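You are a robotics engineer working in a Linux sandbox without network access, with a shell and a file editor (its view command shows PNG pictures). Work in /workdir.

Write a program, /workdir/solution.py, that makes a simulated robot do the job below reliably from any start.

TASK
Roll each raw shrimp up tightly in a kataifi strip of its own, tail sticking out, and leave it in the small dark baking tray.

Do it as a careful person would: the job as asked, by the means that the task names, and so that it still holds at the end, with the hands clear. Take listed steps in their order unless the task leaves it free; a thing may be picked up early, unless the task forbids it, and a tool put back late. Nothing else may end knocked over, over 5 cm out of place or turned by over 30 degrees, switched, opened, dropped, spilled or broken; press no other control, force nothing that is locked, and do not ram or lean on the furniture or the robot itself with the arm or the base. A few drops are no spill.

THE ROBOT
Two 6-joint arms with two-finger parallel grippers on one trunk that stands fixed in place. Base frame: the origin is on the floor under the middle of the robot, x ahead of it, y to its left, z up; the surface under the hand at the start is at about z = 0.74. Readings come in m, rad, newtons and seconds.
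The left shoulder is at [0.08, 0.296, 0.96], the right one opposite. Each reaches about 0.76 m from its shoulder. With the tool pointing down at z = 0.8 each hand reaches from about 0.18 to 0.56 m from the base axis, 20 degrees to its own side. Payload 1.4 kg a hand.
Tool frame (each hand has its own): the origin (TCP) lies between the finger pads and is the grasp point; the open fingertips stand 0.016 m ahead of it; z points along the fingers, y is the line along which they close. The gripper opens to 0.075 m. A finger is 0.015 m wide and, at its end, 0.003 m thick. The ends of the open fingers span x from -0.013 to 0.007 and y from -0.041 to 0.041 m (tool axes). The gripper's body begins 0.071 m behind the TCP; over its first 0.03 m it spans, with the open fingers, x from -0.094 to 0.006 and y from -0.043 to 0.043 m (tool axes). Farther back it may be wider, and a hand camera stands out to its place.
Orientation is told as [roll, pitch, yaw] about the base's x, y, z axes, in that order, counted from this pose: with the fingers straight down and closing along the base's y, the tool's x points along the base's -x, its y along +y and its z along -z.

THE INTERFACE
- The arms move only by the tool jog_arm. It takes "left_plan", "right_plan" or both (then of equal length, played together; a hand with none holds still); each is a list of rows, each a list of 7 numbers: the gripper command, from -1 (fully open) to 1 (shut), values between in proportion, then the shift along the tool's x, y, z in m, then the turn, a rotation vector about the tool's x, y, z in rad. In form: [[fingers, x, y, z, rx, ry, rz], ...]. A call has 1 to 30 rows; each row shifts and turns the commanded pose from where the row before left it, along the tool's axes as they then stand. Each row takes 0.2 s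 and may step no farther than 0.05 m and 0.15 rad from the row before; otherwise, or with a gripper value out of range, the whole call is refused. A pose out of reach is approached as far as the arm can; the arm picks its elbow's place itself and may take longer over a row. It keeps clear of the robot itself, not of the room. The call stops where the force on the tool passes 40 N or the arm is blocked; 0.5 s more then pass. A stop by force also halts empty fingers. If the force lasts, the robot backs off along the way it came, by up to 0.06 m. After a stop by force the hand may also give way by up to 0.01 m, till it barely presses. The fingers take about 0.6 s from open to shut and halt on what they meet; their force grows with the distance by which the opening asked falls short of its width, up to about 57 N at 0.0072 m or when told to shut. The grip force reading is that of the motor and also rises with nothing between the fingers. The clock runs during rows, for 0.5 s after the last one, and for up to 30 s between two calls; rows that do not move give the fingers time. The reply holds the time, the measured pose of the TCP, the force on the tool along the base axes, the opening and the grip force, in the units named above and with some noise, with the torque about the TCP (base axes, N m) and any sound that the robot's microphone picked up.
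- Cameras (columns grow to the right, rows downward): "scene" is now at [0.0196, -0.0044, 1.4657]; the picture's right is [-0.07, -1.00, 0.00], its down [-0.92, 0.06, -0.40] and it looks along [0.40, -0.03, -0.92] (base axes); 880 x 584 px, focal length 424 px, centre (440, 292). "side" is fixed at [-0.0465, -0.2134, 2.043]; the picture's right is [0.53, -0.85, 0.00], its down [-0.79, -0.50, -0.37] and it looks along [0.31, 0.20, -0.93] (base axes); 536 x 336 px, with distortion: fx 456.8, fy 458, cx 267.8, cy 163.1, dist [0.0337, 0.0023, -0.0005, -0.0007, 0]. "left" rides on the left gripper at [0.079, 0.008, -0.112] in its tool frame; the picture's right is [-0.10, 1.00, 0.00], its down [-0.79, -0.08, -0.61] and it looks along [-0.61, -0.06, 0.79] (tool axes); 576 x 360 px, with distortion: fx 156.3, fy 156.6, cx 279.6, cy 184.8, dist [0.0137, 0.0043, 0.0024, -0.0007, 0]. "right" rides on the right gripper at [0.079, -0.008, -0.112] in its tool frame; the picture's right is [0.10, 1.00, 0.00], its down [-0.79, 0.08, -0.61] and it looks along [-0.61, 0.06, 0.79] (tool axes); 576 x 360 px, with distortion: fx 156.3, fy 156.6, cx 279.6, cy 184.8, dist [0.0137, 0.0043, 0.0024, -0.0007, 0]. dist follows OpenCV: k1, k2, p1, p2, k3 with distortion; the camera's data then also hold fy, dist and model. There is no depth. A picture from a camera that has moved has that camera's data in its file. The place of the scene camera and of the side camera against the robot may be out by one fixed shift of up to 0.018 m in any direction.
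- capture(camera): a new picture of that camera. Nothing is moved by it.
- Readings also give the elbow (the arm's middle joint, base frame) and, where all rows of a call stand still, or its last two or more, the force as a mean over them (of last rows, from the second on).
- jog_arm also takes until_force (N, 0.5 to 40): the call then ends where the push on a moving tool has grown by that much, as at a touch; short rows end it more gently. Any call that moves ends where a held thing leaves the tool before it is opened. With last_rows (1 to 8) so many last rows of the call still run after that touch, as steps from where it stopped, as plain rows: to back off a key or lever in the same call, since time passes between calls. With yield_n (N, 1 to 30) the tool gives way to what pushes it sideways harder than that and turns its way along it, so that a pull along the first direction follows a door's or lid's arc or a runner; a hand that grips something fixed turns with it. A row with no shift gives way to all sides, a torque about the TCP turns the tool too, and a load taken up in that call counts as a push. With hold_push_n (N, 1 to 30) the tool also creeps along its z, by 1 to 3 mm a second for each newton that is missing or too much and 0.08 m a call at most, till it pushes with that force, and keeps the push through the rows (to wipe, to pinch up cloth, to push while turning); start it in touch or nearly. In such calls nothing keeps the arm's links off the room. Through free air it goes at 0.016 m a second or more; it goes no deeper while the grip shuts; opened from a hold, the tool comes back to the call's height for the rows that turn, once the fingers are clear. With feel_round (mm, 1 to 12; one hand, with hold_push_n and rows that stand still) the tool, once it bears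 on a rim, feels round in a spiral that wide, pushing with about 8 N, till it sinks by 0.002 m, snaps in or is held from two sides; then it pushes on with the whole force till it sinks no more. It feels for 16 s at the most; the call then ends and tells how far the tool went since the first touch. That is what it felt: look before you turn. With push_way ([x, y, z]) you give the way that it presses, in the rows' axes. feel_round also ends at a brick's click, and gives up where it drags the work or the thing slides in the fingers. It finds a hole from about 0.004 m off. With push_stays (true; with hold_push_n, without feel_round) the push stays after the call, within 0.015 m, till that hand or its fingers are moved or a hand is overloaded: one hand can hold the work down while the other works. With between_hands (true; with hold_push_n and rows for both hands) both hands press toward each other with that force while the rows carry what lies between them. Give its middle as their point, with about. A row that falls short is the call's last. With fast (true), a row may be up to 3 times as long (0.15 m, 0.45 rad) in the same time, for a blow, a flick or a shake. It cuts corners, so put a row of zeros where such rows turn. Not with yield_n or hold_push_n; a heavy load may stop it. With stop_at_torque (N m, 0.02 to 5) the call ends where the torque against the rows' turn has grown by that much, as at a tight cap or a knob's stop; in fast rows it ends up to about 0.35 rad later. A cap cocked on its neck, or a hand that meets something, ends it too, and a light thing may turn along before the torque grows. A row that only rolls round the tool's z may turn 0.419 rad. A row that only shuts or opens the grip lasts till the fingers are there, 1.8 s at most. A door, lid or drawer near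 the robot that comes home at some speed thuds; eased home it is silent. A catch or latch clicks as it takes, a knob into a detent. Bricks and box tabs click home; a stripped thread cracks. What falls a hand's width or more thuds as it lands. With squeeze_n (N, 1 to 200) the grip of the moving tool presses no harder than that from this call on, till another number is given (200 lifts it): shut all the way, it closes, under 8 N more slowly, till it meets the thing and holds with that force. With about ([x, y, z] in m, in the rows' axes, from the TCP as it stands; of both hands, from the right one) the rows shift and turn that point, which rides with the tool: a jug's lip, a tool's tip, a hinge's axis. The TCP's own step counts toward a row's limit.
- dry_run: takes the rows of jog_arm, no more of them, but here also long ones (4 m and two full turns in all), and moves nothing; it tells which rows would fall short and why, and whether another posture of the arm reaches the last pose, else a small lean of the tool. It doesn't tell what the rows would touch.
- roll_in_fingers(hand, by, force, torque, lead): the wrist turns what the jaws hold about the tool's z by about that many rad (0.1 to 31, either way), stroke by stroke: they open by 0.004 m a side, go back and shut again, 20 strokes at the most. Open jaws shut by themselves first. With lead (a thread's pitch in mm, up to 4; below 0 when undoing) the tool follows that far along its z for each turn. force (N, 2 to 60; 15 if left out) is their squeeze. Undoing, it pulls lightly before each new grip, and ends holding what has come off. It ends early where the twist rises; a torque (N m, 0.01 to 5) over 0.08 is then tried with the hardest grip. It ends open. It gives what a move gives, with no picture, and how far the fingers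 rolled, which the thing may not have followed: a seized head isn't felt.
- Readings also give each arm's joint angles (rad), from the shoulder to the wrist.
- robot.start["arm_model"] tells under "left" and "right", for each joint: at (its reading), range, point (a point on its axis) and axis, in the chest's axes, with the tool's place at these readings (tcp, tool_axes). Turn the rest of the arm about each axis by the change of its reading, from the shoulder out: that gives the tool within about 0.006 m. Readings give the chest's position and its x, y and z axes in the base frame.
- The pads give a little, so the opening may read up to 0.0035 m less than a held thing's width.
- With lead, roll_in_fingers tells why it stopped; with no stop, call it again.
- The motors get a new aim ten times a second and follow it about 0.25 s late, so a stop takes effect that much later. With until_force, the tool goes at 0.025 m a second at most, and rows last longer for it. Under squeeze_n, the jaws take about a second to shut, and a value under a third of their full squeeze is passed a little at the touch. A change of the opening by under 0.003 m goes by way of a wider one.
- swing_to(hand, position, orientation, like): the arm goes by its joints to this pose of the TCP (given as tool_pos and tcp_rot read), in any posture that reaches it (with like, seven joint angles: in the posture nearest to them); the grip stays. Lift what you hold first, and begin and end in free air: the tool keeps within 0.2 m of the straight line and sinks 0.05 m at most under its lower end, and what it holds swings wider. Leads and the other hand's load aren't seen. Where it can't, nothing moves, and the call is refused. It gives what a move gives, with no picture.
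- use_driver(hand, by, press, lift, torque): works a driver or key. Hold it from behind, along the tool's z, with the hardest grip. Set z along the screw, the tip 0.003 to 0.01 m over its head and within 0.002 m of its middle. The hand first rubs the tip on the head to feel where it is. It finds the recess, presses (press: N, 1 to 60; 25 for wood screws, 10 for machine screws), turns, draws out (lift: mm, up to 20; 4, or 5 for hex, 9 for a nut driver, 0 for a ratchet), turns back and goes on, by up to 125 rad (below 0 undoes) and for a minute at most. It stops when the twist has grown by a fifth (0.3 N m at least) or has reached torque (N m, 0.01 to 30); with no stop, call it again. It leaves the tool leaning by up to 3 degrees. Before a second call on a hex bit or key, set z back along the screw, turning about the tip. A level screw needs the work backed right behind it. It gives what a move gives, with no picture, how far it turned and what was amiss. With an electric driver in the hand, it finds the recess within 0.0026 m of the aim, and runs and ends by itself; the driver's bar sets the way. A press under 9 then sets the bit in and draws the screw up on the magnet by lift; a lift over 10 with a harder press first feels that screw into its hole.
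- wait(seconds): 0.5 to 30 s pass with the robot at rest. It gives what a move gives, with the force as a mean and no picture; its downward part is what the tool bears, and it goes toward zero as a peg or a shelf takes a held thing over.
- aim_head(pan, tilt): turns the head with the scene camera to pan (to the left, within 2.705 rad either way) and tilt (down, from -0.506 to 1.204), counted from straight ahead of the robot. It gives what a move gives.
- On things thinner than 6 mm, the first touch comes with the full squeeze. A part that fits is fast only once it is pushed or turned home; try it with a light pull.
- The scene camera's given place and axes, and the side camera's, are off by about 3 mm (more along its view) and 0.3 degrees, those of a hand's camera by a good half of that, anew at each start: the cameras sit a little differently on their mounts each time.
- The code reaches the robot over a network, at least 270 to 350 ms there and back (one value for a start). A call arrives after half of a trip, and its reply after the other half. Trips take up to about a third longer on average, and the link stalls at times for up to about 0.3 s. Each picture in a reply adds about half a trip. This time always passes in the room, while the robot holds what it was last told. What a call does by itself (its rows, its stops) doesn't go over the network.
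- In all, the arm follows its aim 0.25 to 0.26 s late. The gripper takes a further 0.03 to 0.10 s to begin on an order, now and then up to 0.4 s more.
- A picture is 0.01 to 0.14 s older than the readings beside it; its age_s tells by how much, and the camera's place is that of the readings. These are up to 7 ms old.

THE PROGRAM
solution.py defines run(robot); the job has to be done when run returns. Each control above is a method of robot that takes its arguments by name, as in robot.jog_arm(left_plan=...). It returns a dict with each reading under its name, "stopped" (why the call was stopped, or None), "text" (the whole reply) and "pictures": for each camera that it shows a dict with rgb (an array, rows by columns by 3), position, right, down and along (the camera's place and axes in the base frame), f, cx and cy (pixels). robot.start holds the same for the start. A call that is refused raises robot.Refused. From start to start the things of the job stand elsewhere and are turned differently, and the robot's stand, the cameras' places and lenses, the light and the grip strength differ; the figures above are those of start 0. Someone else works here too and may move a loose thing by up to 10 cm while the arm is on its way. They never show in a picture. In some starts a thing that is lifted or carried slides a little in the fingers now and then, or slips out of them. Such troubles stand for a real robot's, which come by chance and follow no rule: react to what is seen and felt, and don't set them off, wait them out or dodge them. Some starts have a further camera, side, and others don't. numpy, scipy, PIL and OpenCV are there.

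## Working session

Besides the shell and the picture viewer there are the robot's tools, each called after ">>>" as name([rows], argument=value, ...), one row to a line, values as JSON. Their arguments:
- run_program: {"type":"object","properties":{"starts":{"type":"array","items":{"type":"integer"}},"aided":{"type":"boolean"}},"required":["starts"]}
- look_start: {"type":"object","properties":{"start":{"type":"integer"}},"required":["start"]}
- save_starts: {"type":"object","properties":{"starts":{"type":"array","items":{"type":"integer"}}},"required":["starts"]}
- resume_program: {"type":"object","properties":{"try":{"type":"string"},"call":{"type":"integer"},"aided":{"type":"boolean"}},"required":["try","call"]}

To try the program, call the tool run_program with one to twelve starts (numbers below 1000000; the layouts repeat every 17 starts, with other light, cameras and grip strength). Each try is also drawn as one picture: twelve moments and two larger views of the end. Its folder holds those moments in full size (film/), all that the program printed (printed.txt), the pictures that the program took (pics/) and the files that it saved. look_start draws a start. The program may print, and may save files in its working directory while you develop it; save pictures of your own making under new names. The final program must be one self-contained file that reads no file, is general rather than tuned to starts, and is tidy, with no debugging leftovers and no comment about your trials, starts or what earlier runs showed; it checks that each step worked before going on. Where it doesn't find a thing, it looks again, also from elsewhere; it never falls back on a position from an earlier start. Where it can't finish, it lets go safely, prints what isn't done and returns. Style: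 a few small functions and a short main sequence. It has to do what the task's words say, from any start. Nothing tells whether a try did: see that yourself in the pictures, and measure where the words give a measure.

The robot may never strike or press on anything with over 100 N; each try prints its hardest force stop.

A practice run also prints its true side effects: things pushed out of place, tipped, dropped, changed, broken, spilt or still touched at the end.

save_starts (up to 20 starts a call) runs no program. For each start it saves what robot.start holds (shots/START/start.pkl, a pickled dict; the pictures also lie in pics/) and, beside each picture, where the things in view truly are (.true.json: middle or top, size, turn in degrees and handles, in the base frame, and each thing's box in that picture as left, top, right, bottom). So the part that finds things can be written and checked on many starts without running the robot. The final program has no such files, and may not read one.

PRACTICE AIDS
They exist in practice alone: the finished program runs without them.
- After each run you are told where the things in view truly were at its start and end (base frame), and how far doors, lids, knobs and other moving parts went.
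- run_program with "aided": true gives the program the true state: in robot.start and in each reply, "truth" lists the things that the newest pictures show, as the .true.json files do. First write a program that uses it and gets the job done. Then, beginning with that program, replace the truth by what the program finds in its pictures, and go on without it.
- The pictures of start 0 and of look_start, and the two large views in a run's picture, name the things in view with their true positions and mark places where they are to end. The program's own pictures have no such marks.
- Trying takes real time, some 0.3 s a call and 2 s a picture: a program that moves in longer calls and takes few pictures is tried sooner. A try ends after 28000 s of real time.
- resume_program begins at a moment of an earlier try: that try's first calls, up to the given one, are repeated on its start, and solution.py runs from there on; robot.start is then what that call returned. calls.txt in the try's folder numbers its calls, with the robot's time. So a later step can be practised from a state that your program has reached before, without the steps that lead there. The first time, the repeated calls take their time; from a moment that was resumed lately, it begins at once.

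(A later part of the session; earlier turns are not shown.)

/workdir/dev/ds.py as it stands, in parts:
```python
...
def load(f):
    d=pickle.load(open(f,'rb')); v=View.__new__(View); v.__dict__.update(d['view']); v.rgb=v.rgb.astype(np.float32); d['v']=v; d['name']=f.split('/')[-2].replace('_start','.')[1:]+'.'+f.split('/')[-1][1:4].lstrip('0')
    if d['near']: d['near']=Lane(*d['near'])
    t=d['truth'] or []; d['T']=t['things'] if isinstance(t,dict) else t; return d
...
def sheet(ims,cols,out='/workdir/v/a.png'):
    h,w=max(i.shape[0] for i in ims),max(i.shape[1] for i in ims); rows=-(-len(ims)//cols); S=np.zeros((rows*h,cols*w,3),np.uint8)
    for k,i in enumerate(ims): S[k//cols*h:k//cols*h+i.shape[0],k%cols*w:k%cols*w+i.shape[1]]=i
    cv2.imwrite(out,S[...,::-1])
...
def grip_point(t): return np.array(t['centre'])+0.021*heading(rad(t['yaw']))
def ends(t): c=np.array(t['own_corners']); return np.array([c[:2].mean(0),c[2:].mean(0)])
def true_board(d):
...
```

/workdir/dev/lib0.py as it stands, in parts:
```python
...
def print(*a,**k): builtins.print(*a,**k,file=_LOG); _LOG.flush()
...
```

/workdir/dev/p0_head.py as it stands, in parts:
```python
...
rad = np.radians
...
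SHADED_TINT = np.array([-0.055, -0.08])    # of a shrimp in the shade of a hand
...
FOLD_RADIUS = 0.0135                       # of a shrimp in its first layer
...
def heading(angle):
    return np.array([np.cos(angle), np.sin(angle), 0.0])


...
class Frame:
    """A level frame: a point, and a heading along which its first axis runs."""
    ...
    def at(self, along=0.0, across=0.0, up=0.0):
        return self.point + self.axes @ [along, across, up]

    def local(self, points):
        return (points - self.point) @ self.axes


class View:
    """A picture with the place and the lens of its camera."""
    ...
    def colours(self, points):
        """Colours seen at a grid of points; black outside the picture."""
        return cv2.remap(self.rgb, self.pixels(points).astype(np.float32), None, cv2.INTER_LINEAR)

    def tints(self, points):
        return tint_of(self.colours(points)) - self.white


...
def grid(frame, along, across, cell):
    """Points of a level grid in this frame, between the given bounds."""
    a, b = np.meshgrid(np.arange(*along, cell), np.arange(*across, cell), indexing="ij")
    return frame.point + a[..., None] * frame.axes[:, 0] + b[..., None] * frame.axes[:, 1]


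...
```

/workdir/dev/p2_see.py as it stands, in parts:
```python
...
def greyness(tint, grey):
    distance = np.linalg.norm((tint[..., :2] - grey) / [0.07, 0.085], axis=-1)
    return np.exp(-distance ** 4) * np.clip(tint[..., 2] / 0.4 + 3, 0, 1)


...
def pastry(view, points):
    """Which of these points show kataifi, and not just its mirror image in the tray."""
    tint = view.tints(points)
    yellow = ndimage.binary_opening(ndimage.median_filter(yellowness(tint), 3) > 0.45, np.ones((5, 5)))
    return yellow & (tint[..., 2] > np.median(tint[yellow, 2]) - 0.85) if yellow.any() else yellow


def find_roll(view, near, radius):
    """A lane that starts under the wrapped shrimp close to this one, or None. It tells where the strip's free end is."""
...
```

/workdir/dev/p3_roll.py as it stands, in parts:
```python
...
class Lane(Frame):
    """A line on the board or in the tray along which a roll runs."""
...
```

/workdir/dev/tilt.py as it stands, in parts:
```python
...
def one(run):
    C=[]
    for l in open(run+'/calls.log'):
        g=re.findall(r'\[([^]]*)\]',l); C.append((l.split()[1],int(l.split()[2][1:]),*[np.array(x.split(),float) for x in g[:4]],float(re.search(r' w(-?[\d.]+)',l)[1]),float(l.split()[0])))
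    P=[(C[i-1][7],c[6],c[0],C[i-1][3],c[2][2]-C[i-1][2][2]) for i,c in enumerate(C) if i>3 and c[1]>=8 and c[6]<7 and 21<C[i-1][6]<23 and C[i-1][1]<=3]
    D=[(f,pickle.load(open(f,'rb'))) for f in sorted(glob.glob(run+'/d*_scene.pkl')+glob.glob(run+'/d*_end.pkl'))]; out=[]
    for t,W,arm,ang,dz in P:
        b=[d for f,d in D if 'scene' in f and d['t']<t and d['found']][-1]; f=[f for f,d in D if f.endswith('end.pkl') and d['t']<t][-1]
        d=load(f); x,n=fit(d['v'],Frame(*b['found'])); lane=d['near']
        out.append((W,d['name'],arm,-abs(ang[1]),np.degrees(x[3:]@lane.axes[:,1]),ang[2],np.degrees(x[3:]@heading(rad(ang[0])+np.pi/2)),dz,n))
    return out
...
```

>>> run_program(starts=[137,138,139,140,141,142,144,145,146,149,150,152], aided=true)

```text
start 137: the program ran to its end; ended at 354 s after 200 calls; force stops 0; side effects: none; picture: runs/057_start137/film.png
truly, at the start (base frame, m): small dark baking tray top [0.49, -0.285, 0.744], turned -90.0 degrees; buttered kataifi strip middle [0.483, 0.05, 0.763], its own corners [[0.368, 0.068, 0.761], [0.368, 0.028, 0.761], [0.599, 0.034, 0.763], [0.598, 0.07, 0.763]], 100% lying open; buttered kataifi strip middle [0.484, -0.08, 0.763], its own corners [[0.368, -0.062, 0.761], [0.371, -0.099, 0.761], [0.598, -0.097, 0.763], [0.6, -0.058, 0.763]], 100% lying open; straightened raw shrimp middle [0.324, 0.179, 0.75], turned -88.0 degrees; straightened raw shrimp middle [0.537, 0.289, 0.755], turned -134.0 degrees; blue shrimp dish middle [0.536, 0.257, 0.746], turned -112.0 degrees; pastry board middle [0.515, -0.015, 0.751], turned -89.0 degrees; small dark baking tray middle [0.49, -0.285, 0.747], turned -90.0 degrees
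truly, at the end (base frame, m): small dark baking tray top [0.49, -0.285, 0.744], turned -90.0 degrees; buttered kataifi strip middle [0.371, 0.051, 0.759], its own corners [[0.273, 0.071, 0.743], [0.272, 0.031, 0.744], [0.404, 0.035, 0.785], [0.418, 0.067, 0.789]], 81% lying open; buttered kataifi strip middle [0.364, -0.087, 0.757], its own corners [[0.27, -0.065, 0.741], [0.274, -0.102, 0.745], [0.389, -0.107, 0.779], [0.391, -0.07, 0.768]], 73% lying open; straightened raw shrimp middle [0.406, -0.062, 0.775], turned -87.0 degrees; straightened raw shrimp middle [0.422, 0.034, 0.775], turned 90.0 degrees; small dark baking tray middle [0.49, -0.285, 0.747], turned -90.0 degrees; blue shrimp dish middle [0.536, 0.257, 0.746], turned -112.0 degrees

start 138: the program ran to its end; ended at 362 s after 203 calls; force stops 0; side effects: none; picture: runs/057_start138/film.png
truly, at the start (base frame, m): small dark baking tray top [0.49, -0.385, 0.744], turned -90.0 degrees; buttered kataifi strip middle [0.463, -0.051, 0.763], its own corners [[0.349, -0.026, 0.761], [0.347, -0.066, 0.761], [0.577, -0.074, 0.763], [0.579, -0.038, 0.763]], 100% lying open; buttered kataifi strip middle [0.457, -0.181, 0.763], its own corners [[0.342, -0.156, 0.761], [0.342, -0.194, 0.761], [0.569, -0.205, 0.763], [0.573, -0.166, 0.763]], 100% lying open; straightened raw shrimp middle [0.664, 0.167, 0.75], turned -136.0 degrees; straightened raw shrimp middle [0.418, 0.185, 0.755], turned 17.0 degrees; blue shrimp dish middle [0.434, 0.151, 0.746], turned -98.0 degrees; pastry board middle [0.491, -0.117, 0.751], turned -93.0 degrees; small dark baking tray middle [0.49, -0.385, 0.747], turned -90.0 degrees; recipe leaflet middle [0.76, -0.115, 0.873], turned -88.0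 degrees
truly, at the end (base frame, m): small dark baking tray top [0.49, -0.385, 0.744], turned -90.0 degrees; buttered kataifi strip middle [0.355, -0.047, 0.757], its own corners [[0.266, -0.022, 0.719], [0.265, -0.062, 0.718], [0.391, -0.07, 0.785], [0.397, -0.04, 0.796]], 79% lying open; buttered kataifi strip middle [0.345, -0.176, 0.754], its own corners [[0.279, -0.153, 0.706], [0.278, -0.19, 0.707], [0.373, -0.197, 0.775], [0.376, -0.159, 0.775]], 65% lying open; straightened raw shrimp middle [0.396, -0.161, 0.775], turned -94.0 degrees; straightened raw shrimp middle [0.406, -0.024, 0.774], turned -94.0 degrees; small dark baking tray middle [0.49, -0.385, 0.747], turned -90.0 degrees; blue shrimp dish middle [0.434, 0.151, 0.746], turned -98.0 degrees

start 139: the program ran to its end; ended at 285 s after 162 calls; force stops 0; side effects: none; picture: runs/057_start139/film.png
truly, at the start (base frame, m): small dark baking tray top [0.39, -0.235, 0.744], turned -90.0 degrees; buttered kataifi strip middle [0.331, 0.101, 0.763], its own corners [[0.218, 0.131, 0.761], [0.214, 0.091, 0.761], [0.445, 0.074, 0.763], [0.448, 0.109, 0.763]], 100% lying open; buttered kataifi strip middle [0.319, -0.028, 0.763], its own corners [[0.206, 0.001, 0.761], [0.204, -0.036, 0.761], [0.431, -0.057, 0.763], [0.437, -0.018, 0.763]], 100% lying open; straightened raw shrimp middle [0.261, 0.316, 0.755], turned 139.0 degrees; straightened raw shrimp middle [0.376, 0.314, 0.755], turned 96.0 degrees; pastry board middle [0.356, 0.033, 0.751], turned -95.0 degrees; blue shrimp dish middle [0.304, 0.334, 0.746], turned -88.0 degrees; small dark baking tray middle [0.39, -0.235, 0.747], turned -90.0 degrees; recipe leaflet middle [0.666, 0.046, 0.873], turned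 -91.0 degrees
truly, at the end (base frame, m): small dark baking tray top [0.39, -0.235, 0.744], turned -90.0 degrees; buttered kataifi strip middle [0.32, 0.103, 0.767], its own corners [[0.218, 0.131, 0.761], [0.215, 0.091, 0.761], [0.351, 0.088, 0.774], [0.356, 0.122, 0.777]], 85% lying open; buttered kataifi strip middle [0.31, -0.028, 0.767], its own corners [[0.206, 0.001, 0.761], [0.205, -0.036, 0.761], [0.347, -0.055, 0.783], [0.364, -0.026, 0.797]], 88% lying open; straightened raw shrimp middle [0.36, -0.053, 0.775], turned 84.0 degrees; straightened raw shrimp middle [0.373, 0.082, 0.774], turned 84.0 degrees; blue shrimp dish middle [0.301, 0.333, 0.746], turned -88.0 degrees; small dark baking tray middle [0.39, -0.235, 0.747], turned -90.0 degrees; sealed dough carton middle [0.65, -0.328, 0.765], turned -94.0 degrees; pastry board middle [0.356, 0.033, 0.751], turned -95.0 degrees

start 140: the program ran to its end; ended at 323 s after 188 calls; force stops 0; side effects: none; picture: runs/057_start140/film.png
truly, at the start (base frame, m): small dark baking tray top [0.39, -0.285, 0.744], turned -90.0 degrees; buttered kataifi strip middle [0.345, 0.072, 0.763], its own corners [[0.231, 0.097, 0.761], [0.229, 0.057, 0.761], [0.459, 0.049, 0.763], [0.461, 0.085, 0.763]], 100% lying open; buttered kataifi strip middle [0.338, -0.058, 0.763], its own corners [[0.224, -0.033, 0.761], [0.224, -0.071, 0.761], [0.451, -0.082, 0.763], [0.455, -0.043, 0.763]], 100% lying open; straightened raw shrimp middle [0.513, 0.231, 0.75], turned 90.0 degrees; straightened raw shrimp middle [0.391, 0.283, 0.755], turned -66.0 degrees; pastry board middle [0.372, 0.005, 0.751], turned -93.0 degrees; blue shrimp dish middle [0.383, 0.312, 0.746], turned -96.0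 degrees; small dark baking tray middle [0.39, -0.285, 0.747], turned -90.0 degrees; recipe leaflet middle [0.655, 0.033, 0.873], turned -91.0 degrees
truly, at the end (base frame, m): small dark baking tray top [0.39, -0.285, 0.744], turned -90.0 degrees; buttered kataifi strip middle [0.332, 0.073, 0.767], its own corners [[0.231, 0.097, 0.761], [0.228, 0.057, 0.761], [0.362, 0.057, 0.771], [0.367, 0.092, 0.776]], 83% lying open; buttered kataifi strip middle [0.328, -0.057, 0.767], its own corners [[0.223, -0.034, 0.761], [0.224, -0.071, 0.761], [0.362, -0.077, 0.782], [0.372, -0.043, 0.785]], 86% lying open; straightened raw shrimp middle [0.382, -0.044, 0.775], turned -93.0 degrees; straightened raw shrimp middle [0.387, 0.094, 0.774], turned -92.0 degrees; blue shrimp dish middle [0.383, 0.312, 0.746], turned -96.0 degrees; small dark baking tray middle [0.39, -0.285, 0.747], turned -90.0 degrees; sealed dough carton middle [0.65, -0.378, 0.765], turned -94.0 degrees; pastry board middle [0.372, 0.005, 0.751], turned -93.0 degrees

start 141: the program ran to its end; ended at 317 s after 191 calls; force stops 0; side effects: none; picture: runs/057_start141/film.png
truly, at the start (base frame, m): small dark baking tray top [0.44, -0.335, 0.744], turned -90.0 degrees; buttered kataifi strip middle [0.381, 0.023, 0.763], its own corners [[0.271, 0.061, 0.761], [0.264, 0.022, 0.761], [0.492, -0.013, 0.763], [0.498, 0.023, 0.763]], 100% lying open; buttered kataifi strip middle [0.36, -0.105, 0.763], its own corners [[0.249, -0.067, 0.761], [0.245, -0.104, 0.761], [0.469, -0.142, 0.763], [0.477, -0.104, 0.763]], 100% lying open; straightened raw shrimp middle [0.41, 0.221, 0.755], turned -42.0 degrees; straightened raw shrimp middle [0.53, 0.255, 0.75], turned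 73.0 degrees; pastry board middle [0.401, -0.046, 0.751], turned -100.0 degrees; blue shrimp dish middle [0.367, 0.244, 0.746], turned -90.0 degrees; small dark baking tray middle [0.44, -0.335, 0.747], turned -90.0 degrees; recipe leaflet middle [0.713, 0.026, 0.873], turned -89.0 degrees
truly, at the end (base frame, m): small dark baking tray top [0.44, -0.335, 0.744], turned -90.0 degrees; buttered kataifi strip middle [0.303, 0.036, 0.76], its own corners [[0.211, 0.07, 0.728], [0.209, 0.032, 0.721], [0.333, 0.015, 0.778], [0.347, 0.044, 0.785]], 80% lying open; buttered kataifi strip middle [0.348, -0.104, 0.768], its own corners [[0.249, -0.068, 0.761], [0.245, -0.105, 0.761], [0.378, -0.128, 0.788], [0.378, -0.094, 0.783]], 85% lying open; straightened raw shrimp middle [0.357, 0.054, 0.774], turned -98.0 degrees; straightened raw shrimp middle [0.402, -0.092, 0.775], turned -99.0 degrees; blue shrimp dish middle [0.367, 0.244, 0.746], turned -90.0 degrees; small dark baking tray middle [0.44, -0.335, 0.747], turned -90.0 degrees; pastry board middle [0.401, -0.046, 0.751], turned -100.0 degrees

start 142: the program ran to its end; ended at 358 s after 197 calls; force stops 0; side effects: none; picture: runs/057_start142/film.png
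truly, at the start (base frame, m): small dark baking tray top [0.44, -0.335, 0.744], turned -90.0 degrees; buttered kataifi strip middle [0.383, -0.012, 0.763], its own corners [[0.268, 0.004, 0.761], [0.269, -0.036, 0.761], [0.499, -0.025, 0.763], [0.498, 0.011, 0.763]], 100% lying open; buttered kataifi strip middle [0.388, -0.141, 0.763], its own corners [[0.271, -0.127, 0.761], [0.275, -0.164, 0.761], [0.502, -0.156, 0.763], [0.503, -0.117, 0.763]], 100% lying open; straightened raw shrimp middle [0.428, 0.214, 0.755], turned 86.0 degrees; straightened raw shrimp middle [0.466, 0.187, 0.755], turned -100.0 degrees; pastry board middle [0.417, -0.076, 0.751], turned -88.0 degrees; blue shrimp dish middle [0.402, 0.21, 0.746], turned -97.0 degrees; small dark baking tray middle [0.44, -0.335, 0.747], turned -90.0 degrees; recipe leaflet middle [0.697, 0.074, 0.873], turned -87.0 degrees
truly, at the end (base frame, m): small dark baking tray top [0.44, -0.335, 0.744], turned -90.0 degrees; buttered kataifi strip middle [0.316, -0.017, 0.762], its own corners [[0.217, -0.001, 0.741], [0.219, -0.041, 0.744], [0.347, -0.036, 0.776], [0.349, -0.008, 0.787]], 82% lying open; buttered kataifi strip middle [0.315, -0.147, 0.762], its own corners [[0.217, -0.131, 0.742], [0.221, -0.168, 0.744], [0.343, -0.163, 0.779], [0.343, -0.128, 0.773]], 82% lying open; straightened raw shrimp middle [0.367, 0.006, 0.775], turned -83.0 degrees; straightened raw shrimp middle [0.365, -0.127, 0.775], turned -88.0 degrees; blue shrimp dish middle [0.398, 0.212, 0.746], turned -98.0 degrees; small dark baking tray middle [0.44, -0.335, 0.747], turned -90.0 degrees; pastry board middle [0.417, -0.076, 0.751], turned -88.0 degrees; sealed dough carton middle [0.7, -0.428, 0.765], turned -94.0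 degrees

start 144: the program ran to its end; ended at 332 s after 189 calls; force stops 0; side effects: none; picture: runs/057_start144/film.png
truly, at the start (base frame, m): small dark baking tray top [0.39, -0.335, 0.744], turned -90.0 degrees; buttered kataifi strip middle [0.368, -0.009, 0.763], its own corners [[0.252, 0.006, 0.761], [0.253, -0.034, 0.761], [0.484, -0.023, 0.763], [0.483, 0.013, 0.763]], 100% lying open; buttered kataifi strip middle [0.372, -0.139, 0.763], its own corners [[0.256, -0.125, 0.761], [0.259, -0.162, 0.761], [0.487, -0.154, 0.763], [0.487, -0.115, 0.763]], 100% lying open; straightened raw shrimp middle [0.335, 0.216, 0.755], turned 37.0 degrees; straightened raw shrimp middle [0.461, 0.174, 0.75], turned -122.0 degrees; pastry board middle [0.401, -0.073, 0.751], turned -88.0 degrees; blue shrimp dish middle [0.314, 0.199, 0.746], turned -84.0 degrees; small dark baking tray middle [0.39, -0.335, 0.747], turned -90.0 degrees; recipe leaflet middle [0.656, -0.032, 0.873], turned -88.0 degrees; sealed dough carton middle [0.65, -0.428, 0.765], turned -94.0 degrees
truly, at the end (base frame, m): small dark baking tray top [0.39, -0.335, 0.744], turned -90.0 degrees; buttered kataifi strip middle [0.358, -0.01, 0.768], its own corners [[0.252, 0.006, 0.761], [0.253, -0.034, 0.761], [0.395, -0.026, 0.778], [0.4, 0.006, 0.792]], 88% lying open; buttered kataifi strip middle [0.36, -0.14, 0.767], its own corners [[0.256, -0.125, 0.761], [0.259, -0.162, 0.761], [0.394, -0.159, 0.773], [0.391, -0.121, 0.775]], 85% lying open; straightened raw shrimp middle [0.41, 0.011, 0.775], turned -87.0 degrees; straightened raw shrimp middle [0.413, -0.115, 0.775], turned -88.0 degrees; blue shrimp dish middle [0.314, 0.199, 0.746], turned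 -84.0 degrees; small dark baking tray middle [0.39, -0.335, 0.747], turned -90.0 degrees; sealed dough carton middle [0.65, -0.428, 0.765], turned -94.0 degrees; pastry board middle [0.401, -0.073, 0.751], turned -88.0 degrees

start 145: the program ran to its end; ended at 358 s after 234 calls; force stops 0; side effects: none; picture: runs/057_start145/film.png
truly, at the start (base frame, m): small dark baking tray top [0.39, -0.335, 0.744], turned -90.0 degrees; buttered kataifi strip middle [0.373, -0.002, 0.763], its own corners [[0.257, 0.017, 0.761], [0.257, -0.024, 0.761], [0.488, -0.018, 0.763], [0.488, 0.018, 0.763]], 100% lying open; buttered kataifi strip middle [0.374, -0.131, 0.763], its own corners [[0.258, -0.114, 0.761], [0.26, -0.151, 0.761], [0.487, -0.149, 0.763], [0.489, -0.11, 0.763]], 100% lying open; straightened raw shrimp middle [0.265, 0.213, 0.75], turned 89.0 degrees; straightened raw shrimp middle [0.537, 0.231, 0.75], turned 84.0 degrees; blue shrimp dish middle [0.39, 0.22, 0.746], turned -90.0 degrees; pastry board middle [0.404, -0.066, 0.751], turned -90.0 degrees; small dark baking tray middle [0.39, -0.335, 0.747], turned -90.0 degrees; recipe leaflet middle [0.656, -0.063, 0.873], turned -91.0 degrees
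truly, at the end (base frame, m): small dark baking tray top [0.39, -0.335, 0.744], turned -90.0 degrees; buttered kataifi strip middle [0.364, -0.003, 0.768], its own corners [[0.257, 0.017, 0.761], [0.258, -0.024, 0.761], [0.437, -0.025, 0.792], [0.43, 0.008, 0.793]], 84% lying open; buttered kataifi strip middle [0.361, -0.133, 0.767], its own corners [[0.258, -0.114, 0.761], [0.26, -0.151, 0.761], [0.398, -0.155, 0.779], [0.396, -0.117, 0.774]], 84% lying open; straightened raw shrimp middle [0.417, -0.113, 0.775], turned -92.0 degrees; straightened raw shrimp middle [0.417, 0.015, 0.775], turned -95.0 degrees; small dark baking tray middle [0.39, -0.335, 0.747], turned -90.0 degrees; blue shrimp dish middle [0.39, 0.22, 0.746], turned -90.0 degrees; sealed dough carton middle [0.65, -0.428, 0.765], turned -94.0 degrees; pastry board middle [0.404, -0.067, 0.751], turned -90.0 degrees
Not done: roll 2, since the strip's end is not to be seen

start 146: the program ran to its end; ended at 310 s after 180 calls; force stops 0; side effects: none; picture: runs/057_start146/film.png
truly, at the start (base frame, m): small dark baking tray top [0.39, -0.335, 0.744], turned -90.0 degrees; buttered kataifi strip middle [0.318, 0.009, 0.763], its own corners [[0.201, 0.02, 0.761], [0.204, -0.02, 0.761], [0.434, -0.001, 0.763], [0.432, 0.035, 0.763]], 100% lying open; buttered kataifi strip middle [0.326, -0.121, 0.763], its own corners [[0.21, -0.11, 0.761], [0.214, -0.147, 0.761], [0.441, -0.132, 0.763], [0.441, -0.093, 0.763]], 100% lying open; straightened raw shrimp middle [0.255, 0.18, 0.75], turned -62.0 degrees; straightened raw shrimp middle [0.569, 0.24, 0.75], turned -107.0 degrees; pastry board middle [0.353, -0.054, 0.751], turned -86.0 degrees; blue shrimp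 dish middle [0.39, 0.22, 0.746], turned -90.0 degrees; small dark baking tray middle [0.39, -0.335, 0.747], turned -90.0 degrees; recipe leaflet middle [0.617, -0.04, 0.873], turned -91.0 degrees
truly, at the end (base frame, m): small dark baking tray top [0.39, -0.335, 0.744], turned -90.0 degrees; buttered kataifi strip middle [0.305, 0.009, 0.767], its own corners [[0.201, 0.02, 0.761], [0.204, -0.02, 0.761], [0.337, -0.001, 0.766], [0.334, 0.033, 0.777]], 85% lying open; buttered kataifi strip middle [0.312, -0.12, 0.768], its own corners [[0.209, -0.11, 0.761], [0.214, -0.147, 0.761], [0.346, -0.13, 0.778], [0.344, -0.093, 0.772]], 85% lying open; straightened raw shrimp middle [0.364, -0.095, 0.774], turned -92.0 degrees; straightened raw shrimp middle [0.359, -0.009, 0.775], turned 94.0 degrees; small dark baking tray middle [0.39, -0.335, 0.747], turned -90.0 degrees; blue shrimp dish middle [0.39, 0.22, 0.746], turned -90.0 degrees; sealed dough carton middle [0.65, -0.428, 0.765], turned -94.0 degrees; pastry board middle [0.353, -0.054, 0.751], turned -86.0 degrees

start 149: the program ran to its end; ended at 257 s after 156 calls; force stops 0; side effects: none; picture: runs/057_start149/film.png
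truly, at the start (base frame, m): small dark baking tray top [0.39, -0.185, 0.744], turned -90.0 degrees; buttered kataifi strip middle [0.36, 0.178, 0.763], its own corners [[0.245, 0.201, 0.761], [0.244, 0.161, 0.761], [0.475, 0.157, 0.763], [0.476, 0.192, 0.763]], 100% lying open; buttered kataifi strip middle [0.355, 0.048, 0.763], its own corners [[0.24, 0.071, 0.761], [0.241, 0.034, 0.761], [0.468, 0.025, 0.763], [0.472, 0.064, 0.763]], 100% lying open; straightened raw shrimp middle [0.335, 0.368, 0.756], turned -42.0 degrees; straightened raw shrimp middle [0.426, 0.38, 0.755], turned -85.0 degrees; pastry board middle [0.388, 0.112, 0.751], turned -92.0 degrees; blue shrimp dish middle [0.392, 0.376, 0.746], turned -81.0 degrees; small dark baking tray middle [0.39, -0.185, 0.747], turned -90.0 degrees; recipe leaflet middle [0.65, 0.107, 0.873], turned -88.0 degrees
truly, at the end (base frame, m): small dark baking tray top [0.39, -0.185, 0.744], turned -90.0 degrees; buttered kataifi strip middle [0.348, 0.178, 0.767], its own corners [[0.245, 0.201, 0.761], [0.244, 0.161, 0.761], [0.378, 0.161, 0.777], [0.381, 0.197, 0.778]], 82% lying open; buttered kataifi strip middle [0.342, 0.049, 0.767], its own corners [[0.24, 0.071, 0.761], [0.241, 0.034, 0.761], [0.372, 0.033, 0.773], [0.372, 0.069, 0.774]], 83% lying open; straightened raw shrimp middle [0.397, 0.07, 0.774], turned -94.0 degrees; straightened raw shrimp middle [0.402, 0.2, 0.775], turned -90.0 degrees; blue shrimp dish middle [0.392, 0.376, 0.746], turned -81.0 degrees; small dark baking tray middle [0.39, -0.185, 0.747], turned -90.0 degrees; sealed dough carton middle [0.65, -0.278, 0.765], turned -94.0 degrees; pastry board middle [0.388, 0.112, 0.751], turned -92.0 degrees

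start 150: the program ran to its end; ended at 397 s after 242 calls; force stops 0; side effects: none; picture: runs/057_start150/film.png
truly, at the start (base frame, m): small dark baking tray top [0.39, -0.335, 0.744], turned -90.0 degrees; buttered kataifi strip middle [0.327, 0.032, 0.763], its own corners [[0.211, 0.043, 0.761], [0.213, 0.003, 0.761], [0.443, 0.023, 0.763], [0.441, 0.059, 0.763]], 100% lying open; buttered kataifi strip middle [0.336, -0.097, 0.763], its own corners [[0.219, -0.087, 0.761], [0.224, -0.124, 0.761], [0.451, -0.108, 0.763], [0.45, -0.069, 0.763]], 100% lying open; straightened raw shrimp middle [0.348, 0.24, 0.756], turned -36.0 degrees; straightened raw shrimp middle [0.47, 0.279, 0.755], turned 113.0 degrees; pastry board middle [0.362, -0.03, 0.751], turned -86.0 degrees; blue shrimp dish middle [0.416, 0.266, 0.746], turned -117.0 degrees; small dark baking tray middle [0.39, -0.335, 0.747], turned -90.0 degrees; recipe leaflet middle [0.653, 0.016, 0.873], turned -88.0 degrees
truly, at the end (base frame, m): small dark baking tray top [0.39, -0.335, 0.744], turned -90.0 degrees; buttered kataifi strip middle [0.316, 0.032, 0.768], its own corners [[0.21, 0.043, 0.761], [0.213, 0.003, 0.761], [0.348, 0.025, 0.792], [0.349, 0.057, 0.781]], 87% lying open; buttered kataifi strip middle [0.338, 0.001, 0.773], its own corners [[0.281, -0.051, 0.763], [0.311, -0.072, 0.763], [0.36, -0.011, 0.776], [0.38, 0.019, 0.768]], 59% lying open; straightened raw shrimp middle [0.369, 0.058, 0.775], turned -85.0 degrees; straightened raw shrimp middle [0.47, 0.279, 0.755], turned 113.0 degrees; small dark baking tray middle [0.39, -0.335, 0.747], turned -90.0 degrees; blue shrimp dish middle [0.416, 0.265, 0.746], turned -117.0 degrees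; pastry board middle [0.362, -0.03, 0.751], turned -86.0 degrees; sealed dough carton middle [0.65, -0.428, 0.765], turned -94.0 degrees
Not done: roll 2, since no strip is to be seen

start 152: the program ran to its end; ended at 290 s after 177 calls; force stops 0; side effects: none; picture: runs/057_start152/film.png
truly, at the start (base frame, m): small dark baking tray top [0.34, -0.285, 0.744], turned -90.0 degrees; buttered kataifi strip middle [0.296, 0.056, 0.763], its own corners [[0.181, 0.077, 0.761], [0.18, 0.037, 0.761], [0.411, 0.038, 0.763], [0.412, 0.073, 0.763]], 100% lying open; buttered kataifi strip middle [0.294, -0.074, 0.763], its own corners [[0.179, -0.053, 0.761], [0.18, -0.09, 0.761], [0.407, -0.094, 0.763], [0.41, -0.055, 0.763]], 100% lying open; straightened raw shrimp middle [0.239, 0.249, 0.755], turned 101.0 degrees; straightened raw shrimp middle [0.443, 0.348, 0.75], turned -69.0 degrees; pastry board middle [0.326, -0.009, 0.751], turned -91.0 degrees; blue shrimp dish middle [0.245, 0.277, 0.746], turned -83.0 degrees; small dark baking tray middle [0.34, -0.285, 0.747], turned -90.0 degrees; recipe leaflet middle [0.6, 0.057, 0.873], turned -89.0 degrees; sealed dough carton middle [0.6, -0.378, 0.765], turned -94.0 degrees
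truly, at the end (base frame, m): small dark baking tray top [0.34, -0.285, 0.744], turned -90.0 degrees; buttered kataifi strip middle [0.284, 0.057, 0.767], its own corners [[0.181, 0.078, 0.761], [0.18, 0.037, 0.761], [0.315, 0.037, 0.775], [0.315, 0.071, 0.766]], 84% lying open; buttered kataifi strip middle [0.282, -0.073, 0.767], its own corners [[0.179, -0.053, 0.761], [0.18, -0.091, 0.761], [0.315, -0.09, 0.773], [0.316, -0.052, 0.781]], 84% lying open; straightened raw shrimp middle [0.337, -0.091, 0.775], turned 90.0 degrees; straightened raw shrimp middle [0.34, 0.081, 0.774], turned -91.0 degrees; small dark baking tray middle [0.34, -0.285, 0.747], turned -90.0 degrees; blue shrimp dish middle [0.245, 0.277, 0.746], turned -83.0 degrees; sealed dough carton middle [0.6, -0.378, 0.765], turned -94.0 degrees; pastry board middle [0.326, -0.009, 0.751], turned -91.0 degrees; recipe leaflet middle [0.6, 0.057, 0.873], turned -89.0 degrees
```

```bash
cd /workdir; cat > dev/ft3.py <<'E'
import re,sys,glob
for p in sys.argv[1:]:
  for run in sorted(glob.glob('/workdir/runs/%s_start*'%p)):
    out=''
    for l in open(run+'/log.txt'):
        if l.startswith('{'): out+='\n'+run.split('start')[-1]+' '+' '.join(re.findall(r': (-?[\d.]+|\w+)',l))
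        elif l.startswith('lane') and not out.endswith(tuple('0123456789e')) : out+='\n'+run.split('start')[-1]
        m=re.search(r'^(laid|held|wrapped|folded|REJECT|raised)(.*) w(\d+) tip(-?\d+),(-?\d+) s(-?\d+),(-?\d+),(-?\d+) y(-?\d+) a(\d+) r(\d+) o(-?\d+) L(-?\d+)',l)
        if m:
            W=re.search(r'W([\d.]+)',m[2]); seen=re.search(r'\[\s*(-?\d+)',m[2])
            out+={'laid':' | seen%s r%s'%(seen and seen[1],m[11]),'held':' %s%s W%s r%s'%(m[2][1:2],(m[2].split()+['']*3)[2],W and W[1],m[11]),'wrapped':' >%s a%s r%s'%(W and W[1],m[10],m[11]),'folded':' FO a%s r%s o%s'%(m[10],m[11],m[12]),'REJECT':' REJ%s a%s r%s'%(W and W[1],m[10],m[11]),'raised':' up a%s r%s'%(m[10],m[11])}[m[1]]
        if re.match('STUCK|NONE|STOP|BOWS|Trace|HANG',l): out+=' '+l.strip()[:40]
    print(out.strip())
E
python3 dev/ft3.py 057; cat dev/snaps.py
```

```text
137 -0.0698 0.0022 | seen52 r51 | seen72 r70 r0 W3.8 r61 >3.5 a192 r31 FO a275 r17 o6
137 -0.2094 0.0022 | seen74 r74 l20 W4.2 r63 >3.8 a195 r20 FO a223 r16 o4
138 -0.2094 0.0012 | seen71 r71 r0 W3.6 r56 >3.6 a198 r25 FO a270 r20 o-3
138 -0.0698 0.0012 | seen72 r72 r5 W3.0 r62 >2.5 a187 r23 FO a211 r19 o11
139 -0.2094 0.0022 | seen77 r79 | seen70 r73 STOP right stopped in row 11 (right hand r10 W4.0 r66 >3.6 a170 r27 FO a202 r16 o9
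139 -0.0698 0.0022 | seen72 r73 l0 W3.6 r56 >3.6 a197 r29 FO a266 r22 o-0
140 -0.0698 0.0012 | seen80 r79 | seen72 r72 r0 W2.7 r62 >2.7 a184 r23 FO a239 r16 o-4
140 -0.2094 0.0022 | seen78 r77 | seen75 r75 l10 W3.4 r61 >3.4 a200 r29 FO a271 r22 o-0
141 -0.0698 0.0022 | seen77 r76 | seen73 r75 r0 W4.4 r66 >4.4 a188 r28 FO a243 r23 o2
141 -0.0698 0.0012 | seen70 r73 l0 W2.6 r56 >2.6 a191 r29 FO a240 r15 o6
142 -0.2094 0.0012 | seen71 r72 | seen76 r76 r0 W3.1 r64 >3.1 a200 r32 FO a267 r23 o-3
142 -0.0698 0.0022 | seen73 r73 r5 W4.1 r64 >3.4 a182 r23 FO a253 r23 o6
144 -0.0698 0.0012 | seen74 r74 | seen69 r70 | seen74 r74 r0 W3.6 r60 >3.4 a198 r30 FO a273 r21 o3
144 -0.0698 0.0022 | seen70 r73 r20 W3.4 r61 >3.2 a168 r23 FO a234 r17 o-0
145 -0.0698 0.0022 | seen61 r62 | seen73 r73 r0 W3.8 r56 >3.7 a203 r31 FO a266 r19 o2
145 -0.2094 0.0012 | seen70 r72 REJ2.1 a80 r62 up a80 r58 l30 W4.5 r53 >4.5 a161 r22 FO a134 r25 o3 NONE roll 24 NONE roll 25 NONE roll 26 NONE roll 27 NONE roll 28 NONE shrimp 29 NONE shrimp 30 NONE shrimp 31 NONE end 33 NONE end 34 NONE end 35 NONE end 36 NONE end 37 STUCK the strip's end is not to be seen
146 -0.2094 0.0012 | seen76 r75 r0 W3.1 r59 >3.0 a205 r33 FO a266 r20 o1
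146 -0.2094 0.0022 | seen76 r78 | seen74 r76 l10 W3.8 r61 >3.8 a193 r28 FO a279 r22 o-6
149 -0.0698 0.0022 | seen77 r75 l15 W3.7 r62 >3.7 a196 r25 FO a271 r24 o-1
149 -0.2094 0.0022 | seen74 r75 l5 W3.5 r60 >3.5 a193 r31 FO a264 r23 o1
150 -0.2094 0.0012 | seen66 r66 NONE end 10 NONE end 11 NONE end 12 NONE end 13 NONE end 14 NONE end 15 | seenNone r16 | seen56 r10 | seen61 r10 | seen53 r14 | seen48 r22 | seen61 r11 | seen72 r4 l10 W2.7 r4 >2.4 a197 r26 FO a242 r25 o-5
150 -0.0698 0.0012 STUCK no strip is to be seen
152 -0.0698 0.0012 | seen73 r72 r0 W2.9 r55 >2.9 a202 r28 FO a265 r22 o1
152 -0.2094 0.0022 | seen72 r72 REJ2.5 a93 r59 up a95 r55 l0 W3.3 r50 >3.2 a212 r41 FO a278 r25 o6
from ds import *
ims=[]
for run in sorted(glob.glob('/workdir/runs/%s_start*'%sys.argv[1]),key=lambda r:int(r.split('start')[-1])):
    for f in sorted(glob.glob(run+'/snap*.png'))[int(sys.argv[2]):int(sys.argv[3])]: ims.append(cv2.imread(f)[...,::-1])
sheet(ims,4)
```

```bash
cd /workdir/dev; sed -i 's/sheet(ims,4)/sheet(ims,int(sys.argv[4]) if sys.argv[4:] else 4)/' snaps.py; python3 snaps.py 057 0 2 6; cat ../runs/057_start150/log.txt | cut -c1-130 | head -24; grep -A3 -B3 STOP ../runs/057_start139/log.txt | cut -c1-200
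```

```text
cal left 552 [-0.5  0.1  0.2 -1.1  1.7  1. ] [12.  -5.6 -1.6] high 2.2 [0.23 0.3  4.46]
cal right 541 [-0.9 -0.2  0.1 -3.1  1.2 -1.6] [11.9 -8.  -1.4] high 2.8 [0.21 0.24 4.49]
{'PINCH_TILT': -0.2094, 'DOUBLE_PINCH': 0.0012}
lane [[15.0, -10.0, 1.0], [245.0, -9.0, -1.0]] t82
pick left [-38.   0.  10.] floor 4.8 z6.4 w19.7 w19.7
z3.8 F6 s-13,11,13.0 n227 | z53.3 F-0 s-16,18,12.0 n225
laid [66. -6.] w74 tip67,65 s81,-21,12 y-8 a80 r66 o9 L160,9,-1
pick right [85.  0. 10.] floor -1.0 z5.1 w20.7 w20.7
z1.2 F2 s-16,8,19.0 n149 | z50.6 F-0 s-10,9,13.0 n148
NONE end 10
NONE end 11
NONE end 12
NONE end 13
NONE end 14
NONE end 15
laid None w75 tip175,219 s83,125,13 y0 a43 r16 o-10 L137,-4,1
pick left [-88.   0.  10.] floor 1.0 z8.4 w22.1 w22.1
z0.8 F2 s-15,11,17.0 n231 | z51.1 F0 s3,13,11.0 n231
laid [56. -3.] w75 tip73,62 s70,-13,11 y5 a325 r10 o28 L101,108,1
pick left [-80.   0.  10.] floor -1.0 z6.3 w21.1 w21.1
z0.6 F3 s-15,11,16.0 n231 | z50.2 F-2 s-4,10,13.0 n231
laid [61.  4.] w75 tip72,62 s75,-9,13 y0 a360 r10 o25 L96,105,1
pick left [-83.   0.  10.] floor -1.0 z6.6 w21.1 w20.7
z0.8 F4 s-14,10,18.0 n231 | z49.3 F-2 s7,17,11.0 n231
z-0.2 F2 s-0,-10,19.0 n230 | z49.0 F-1 s-3,-9,13.0 n230
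laid [70. -0.] w75 tip69,62 s73,10,13 y0 a81 r73 o-1 L158,-1,-1
again [-2.  1.] 3.0
STOP right stopped in row 11 (right hand): the held thing left the tool; the commanded pose is now th []
pinch floor 0.1
held right -12 10 over0 W4.0 w4 tip19,3 s75,7,13 y0 a82 r66 o5 L158,-1,-1
wrapped 40 W3.6 S0 w4 tip73,33 s75,7,13 y0 a170 r27 o12 L158,-1,-1
```

View /workdir/v/a.png

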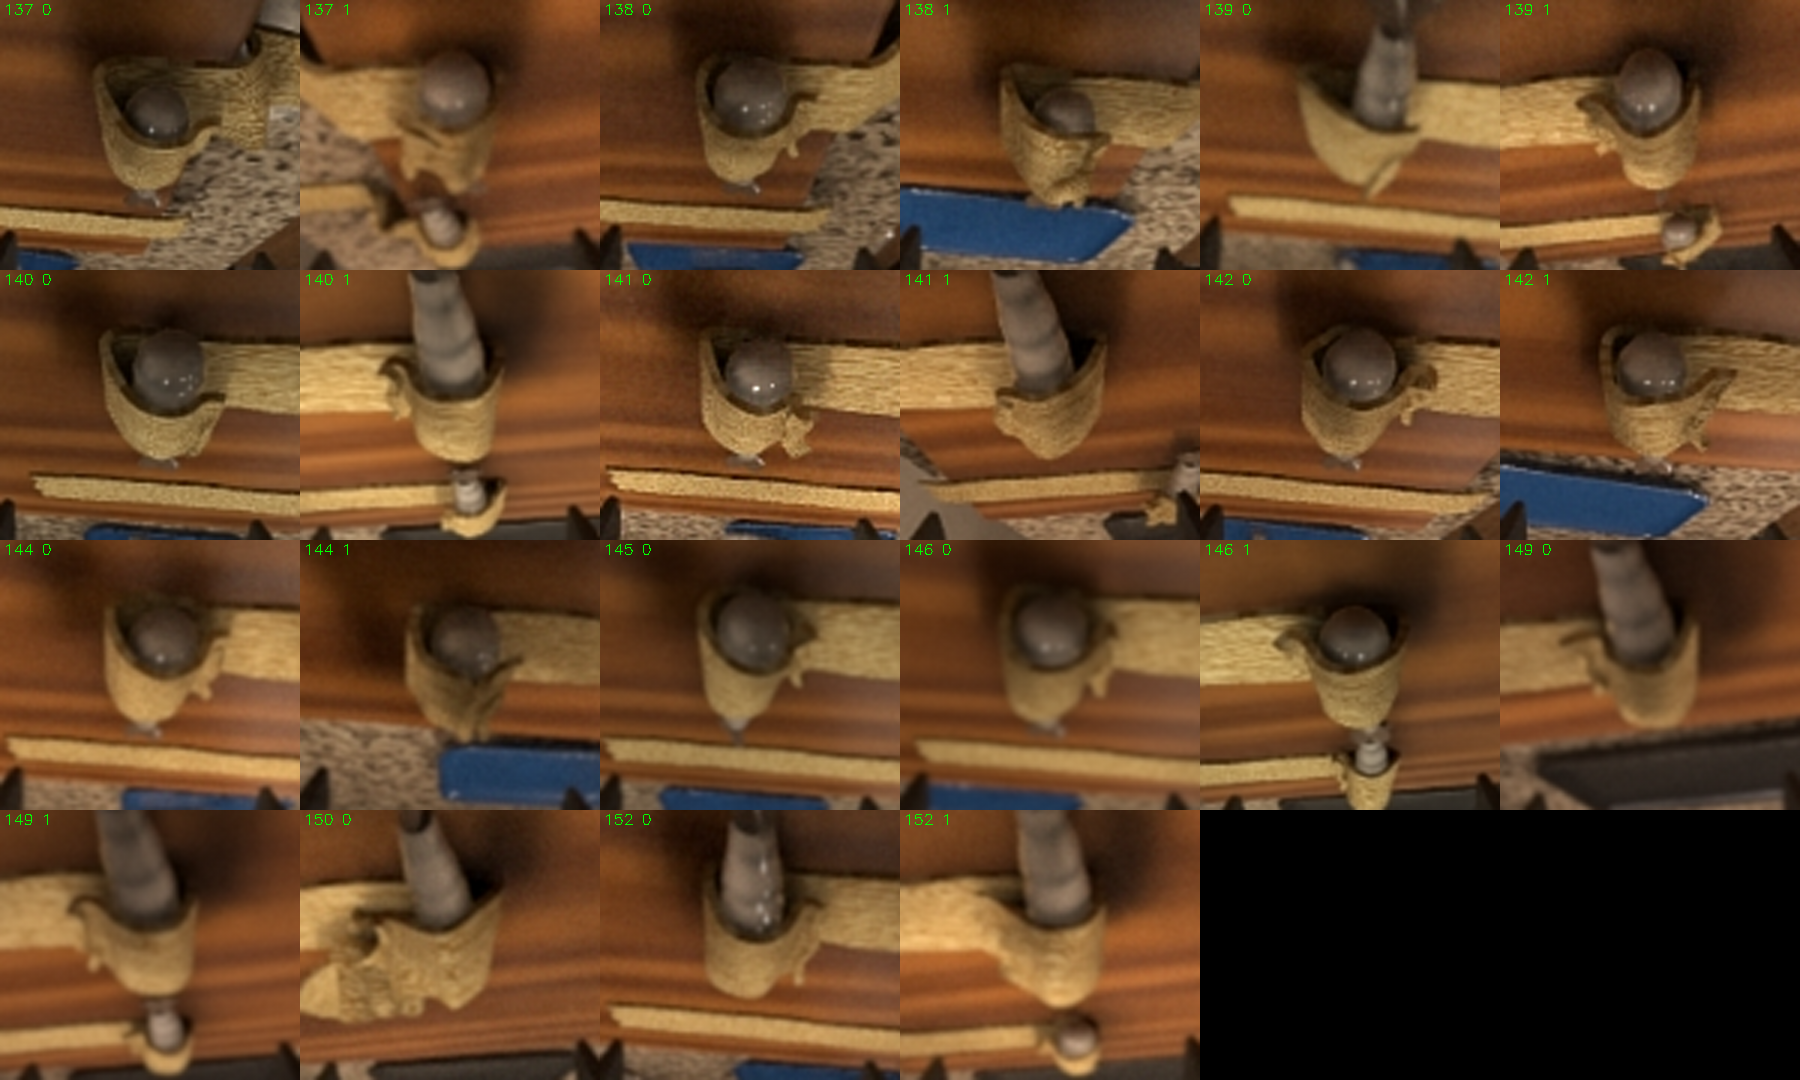

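```bash
cd /workdir/dev; cat ds.py | head -30; cat > t_fold.py <<'E'
from ds import *
R=[]
for p in sys.argv[1:]:
  for run in sorted(glob.glob('/workdir/runs/%s_start*'%p)):
    fs=sorted(glob.glob(run+'/d*.pkl')); prev=''
    for f in fs:
        if f.endswith('_roll.pkl') and prev.endswith('_end.pkl'):
            d=pickle.load(open(f,'rb')); v=View.__new__(View); v.__dict__.update(d['view']); v.rgb=v.rgb.astype(np.float32)
            ln=Lane(*d['near']); T=d['truth']; T=T['things'] if isinstance(T,dict) else T
            try:
                gp=lambda t:np.array(t['centre'])+0.021*heading(rad(t['yaw']))
                c=gp(min((t for t in T if 'raw' in t['name']),key=lambda t:np.linalg.norm(gp(t)-ln.point)))
                e=min((np.array(s['own_corners']).reshape(2,2,3).mean(1)[i] for s in T if 'strip' in s['name'] for i in (0,1)),key=lambda k:np.linalg.norm(k-c))
                x=(e-c)@ln.axes; a=np.degrees(np.arctan2(-x[0],-x[2]))%360
            except Exception as ex: prev=f; continue
            pts=grid(Frame(ln.at(up=FOLD_RADIUS),ln.yaw),(-0.05,0.05),(-0.045,0.045),0.001)
            t=v.tints(pts); y=pastry(v,pts); g=greyness(t,SHADED_TINT)
            r=find_roll(v,ln,FOLD_RADIUS)
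            rows=y.sum(1); back=np.argmax(rows>13)-50
            im=cv2.resize(v.colours(pts).clip(0,255).astype(np.uint8),None,fx=2,fy=2); cv2.putText(im,'%s.%s a%.0f'%(p[1:],run.split('start')[-1],a),(2,12),0,0.45,(0,255,0))
            R.append((a,'%s.%s a%.0f back%d min%d found%s'%(p[1:],run.split('start')[-1],a,back,rows[45:75].min(),r and (ln.local(r.point)[0]*1000).round()),im))
        prev=f
R.sort(key=lambda r:r[0])
for a,s,im in R: print(s,end=' | ')
sheet([r[2] for r in R[:20]+R[-20::2]],10)
E
python3 t_fold.py 052 054 057
```

```text
import pickle,glob,sys,numpy as np,cv2
G={}
def code(*files):
    src=''.join(open('/workdir/dev/'+f).read() for f in files); src='\n'.join(l for l in src.split('\n') if '#DBG' not in l or '#DBG2' in l); exec(src,G); return G
G['V']=lambda n,d:d
code('p0_head.py','p1_arm.py','p2_see.py','p3_roll.py'); globals().update({k:v for k,v in G.items() if not k.startswith('__')})
np.set_printoptions(precision=1,suppress=True,linewidth=200)
def load(f):
    d=pickle.load(open(f,'rb')); v=View.__new__(View); v.__dict__.update(d['view']); v.rgb=v.rgb.astype(np.float32); d['v']=v; d['name']=f.split('/')[-2].replace('_start','.')[1:]+'.'+f.split('/')[-1][1:4].lstrip('0')
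    if d['near']: d['near']=Lane(*d['near'])
    t=d['truth'] or []; d['T']=t['things'] if isinstance(t,dict) else t; return d
def th(d,name): return [x for x in d['T'] if name in x['name'] and ('centre' in x or 'top' in x)]
def files(pat,tag): return sorted(glob.glob(f'/workdir/runs/{pat}/d*_{tag}.pkl'))
def label(im,t):
    im=np.ascontiguousarray(np.clip(im,0,255).astype(np.uint8)); cv2.putText(im,t,(2,11),0,0.38,(0,255,0)); return im
def sheet(ims,cols,out='/workdir/v/a.png'):
    h,w=max(i.shape[0] for i in ims),max(i.shape[1] for i in ims); rows=-(-len(ims)//cols); S=np.zeros((rows*h,cols*w,3),np.uint8)
    for k,i in enumerate(ims): S[k//cols*h:k//cols*h+i.shape[0],k%cols*w:k%cols*w+i.shape[1]]=i
    cv2.imwrite(out,S[...,::-1])
def lane_pic(d,along=(-0.04,0.07),across=(-0.05,0.05),up=0.013,cell=0.0006,gain=1.3):
    n=d['near']; return label(d['v'].colours(grid(Frame(n.at(up=up),n.yaw),along,across,cell)).transpose(1,0,2)[::-1]*gain,d['name'])
def grip_point(t): return np.array(t['centre'])+0.021*heading(rad(t['yaw']))
def ends(t): c=np.array(t['own_corners']); return np.array([c[:2].mean(0),c[2:].mean(0)])
def true_board(d):
    b=th(d,'board'); return Frame([*b[0]['centre'][:2],BOARD_Z],wrapped(rad(b[0]['yaw']+90),np.pi)) if b else None
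_W={}
def white_for(f,arm):
    key=(f.rsplit('/',1)[0],arm)
    if key not in _W:
        ws=[]
54.103 a91 back-50 min0 found-38.0 | 54.100 a124 back-29 min0 foundNone | 57.145 a134 back-29 min0 foundNone | 54.109 a135 back-37 min0 foundNone | 52.79 a168 back-15 min28 found1.0 | 54.105 a194 back-22 min37 found-6.0 | 57.139 a202 back-21 min35 found-5.0 | 57.138 a211 back-20 min38 found-4.0 | 57.137 a223 back-14 min39 found2.0 | 52.77 a227 back-18 min36 found-2.0 | 52.70 a230 back-18 min34 found-2.0 | 52.74 a232 back-16 min38 found-0.0 | 57.144 a234 back-17 min39 found-1.0 | 52.79 a239 back-15 min35 found1.0 | 52.70 a239 back-20 min37 found-4.0 | 52.77 a239 back-24 min36 found-8.0 | 57.140 a239 back-18 min36 found-2.0 | 57.141 a240 back-17 min38 found-1.0 | 54.104 a242 back-18 min37 found-2.0 | 52.69 a242 back-15 min39 found1.0 | 57.150 a242 back-18 min49 found-2.0 | 57.141 a243 back-14 min38 found2.0 | 52.73 a245 back-17 min42 found-1.0 | 54.101 a245 back-18 min35 found-2.0 | 57.142 a253 back-17 min40 found-1.0 | 52.76 a255 back-17 min33 found-1.0 | 52.80 a258 back-13 min39 found3.0 | 52.69 a262 back-17 min37 found-1.0 | 57.149 a264 back-15 min42 found1.0 | 57.152 a265 back-14 min37 found2.0 | 57.145 a266 back-17 min37 found-1.0 | 57.146 a266 back-16 min37 found-0.0 | 54.106 a266 back-18 min37 found-2.0 | 52.76 a266 back-21 min36 found-5.0 | 57.139 a266 back-15 min38 found1.0 | 54.103 a267 back-18 min38 found-2.0 | 57.142 a267 back-17 min37 found-1.0 | 52.73 a269 back-16 min38 found-0.0 | 52.68 a269 back-18 min36 found-2.0 | 52.68 a270 back-14 min38 found2.0 | 52.74 a270 back-18 min35 found-2.0 | 52.75 a270 back-17 min40 found-1.0 | 52.83 a270 back-16 min36 found-0.0 | 54.101 a270 back-11 min42 found5.0 | 57.138 a270 back-16 min35 found-0.0 | 57.149 a271 back-18 min37 found-2.0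 | 57.140 a271 back-16 min38 found-0.0 | 54.108 a271 back-16 min36 found-0.0 | 54.105 a273 back-30 min43 found-14.0 | 57.144 a273 back-18 min36 found-2.0 | 54.107 a274 back-13 min35 found3.0 | 57.137 a275 back-19 min37 found-3.0 | 52.83 a276 back-16 min38 found-0.0 | 57.152 a278 back-23 min39 found-7.0 | 52.75 a278 back-16 min35 found-0.0 | 54.100 a279 back-14 min38 found2.0 | 57.146 a279 back-15 min39 found1.0 | 54.103 a279 back-24 min38 found-8.0 | 54.102 a279 back-15 min40 found1.0 | 54.108 a280 back-18 min38 found-2.0 | 54.106 a280 back-15 min38 found1.0 | 52.81 a281 back-14 min38 found2.0 | 52.81 a281 back-16 min35 found-0.0 | 54.102 a282 back-17 min35 found-1.0 | 54.107 a284 back-18 min39 found-2.0 | 54.109 a285 back-16 min40 found-0.0 | 54.104 a289 back-15 min35 found1.0 | 54.110 a290 back-15 min35 found1.0 | 54.111 a292 back-17 min36 found-1.0 | 52.80 a294 back-16 min36 found-0.0 | 
```

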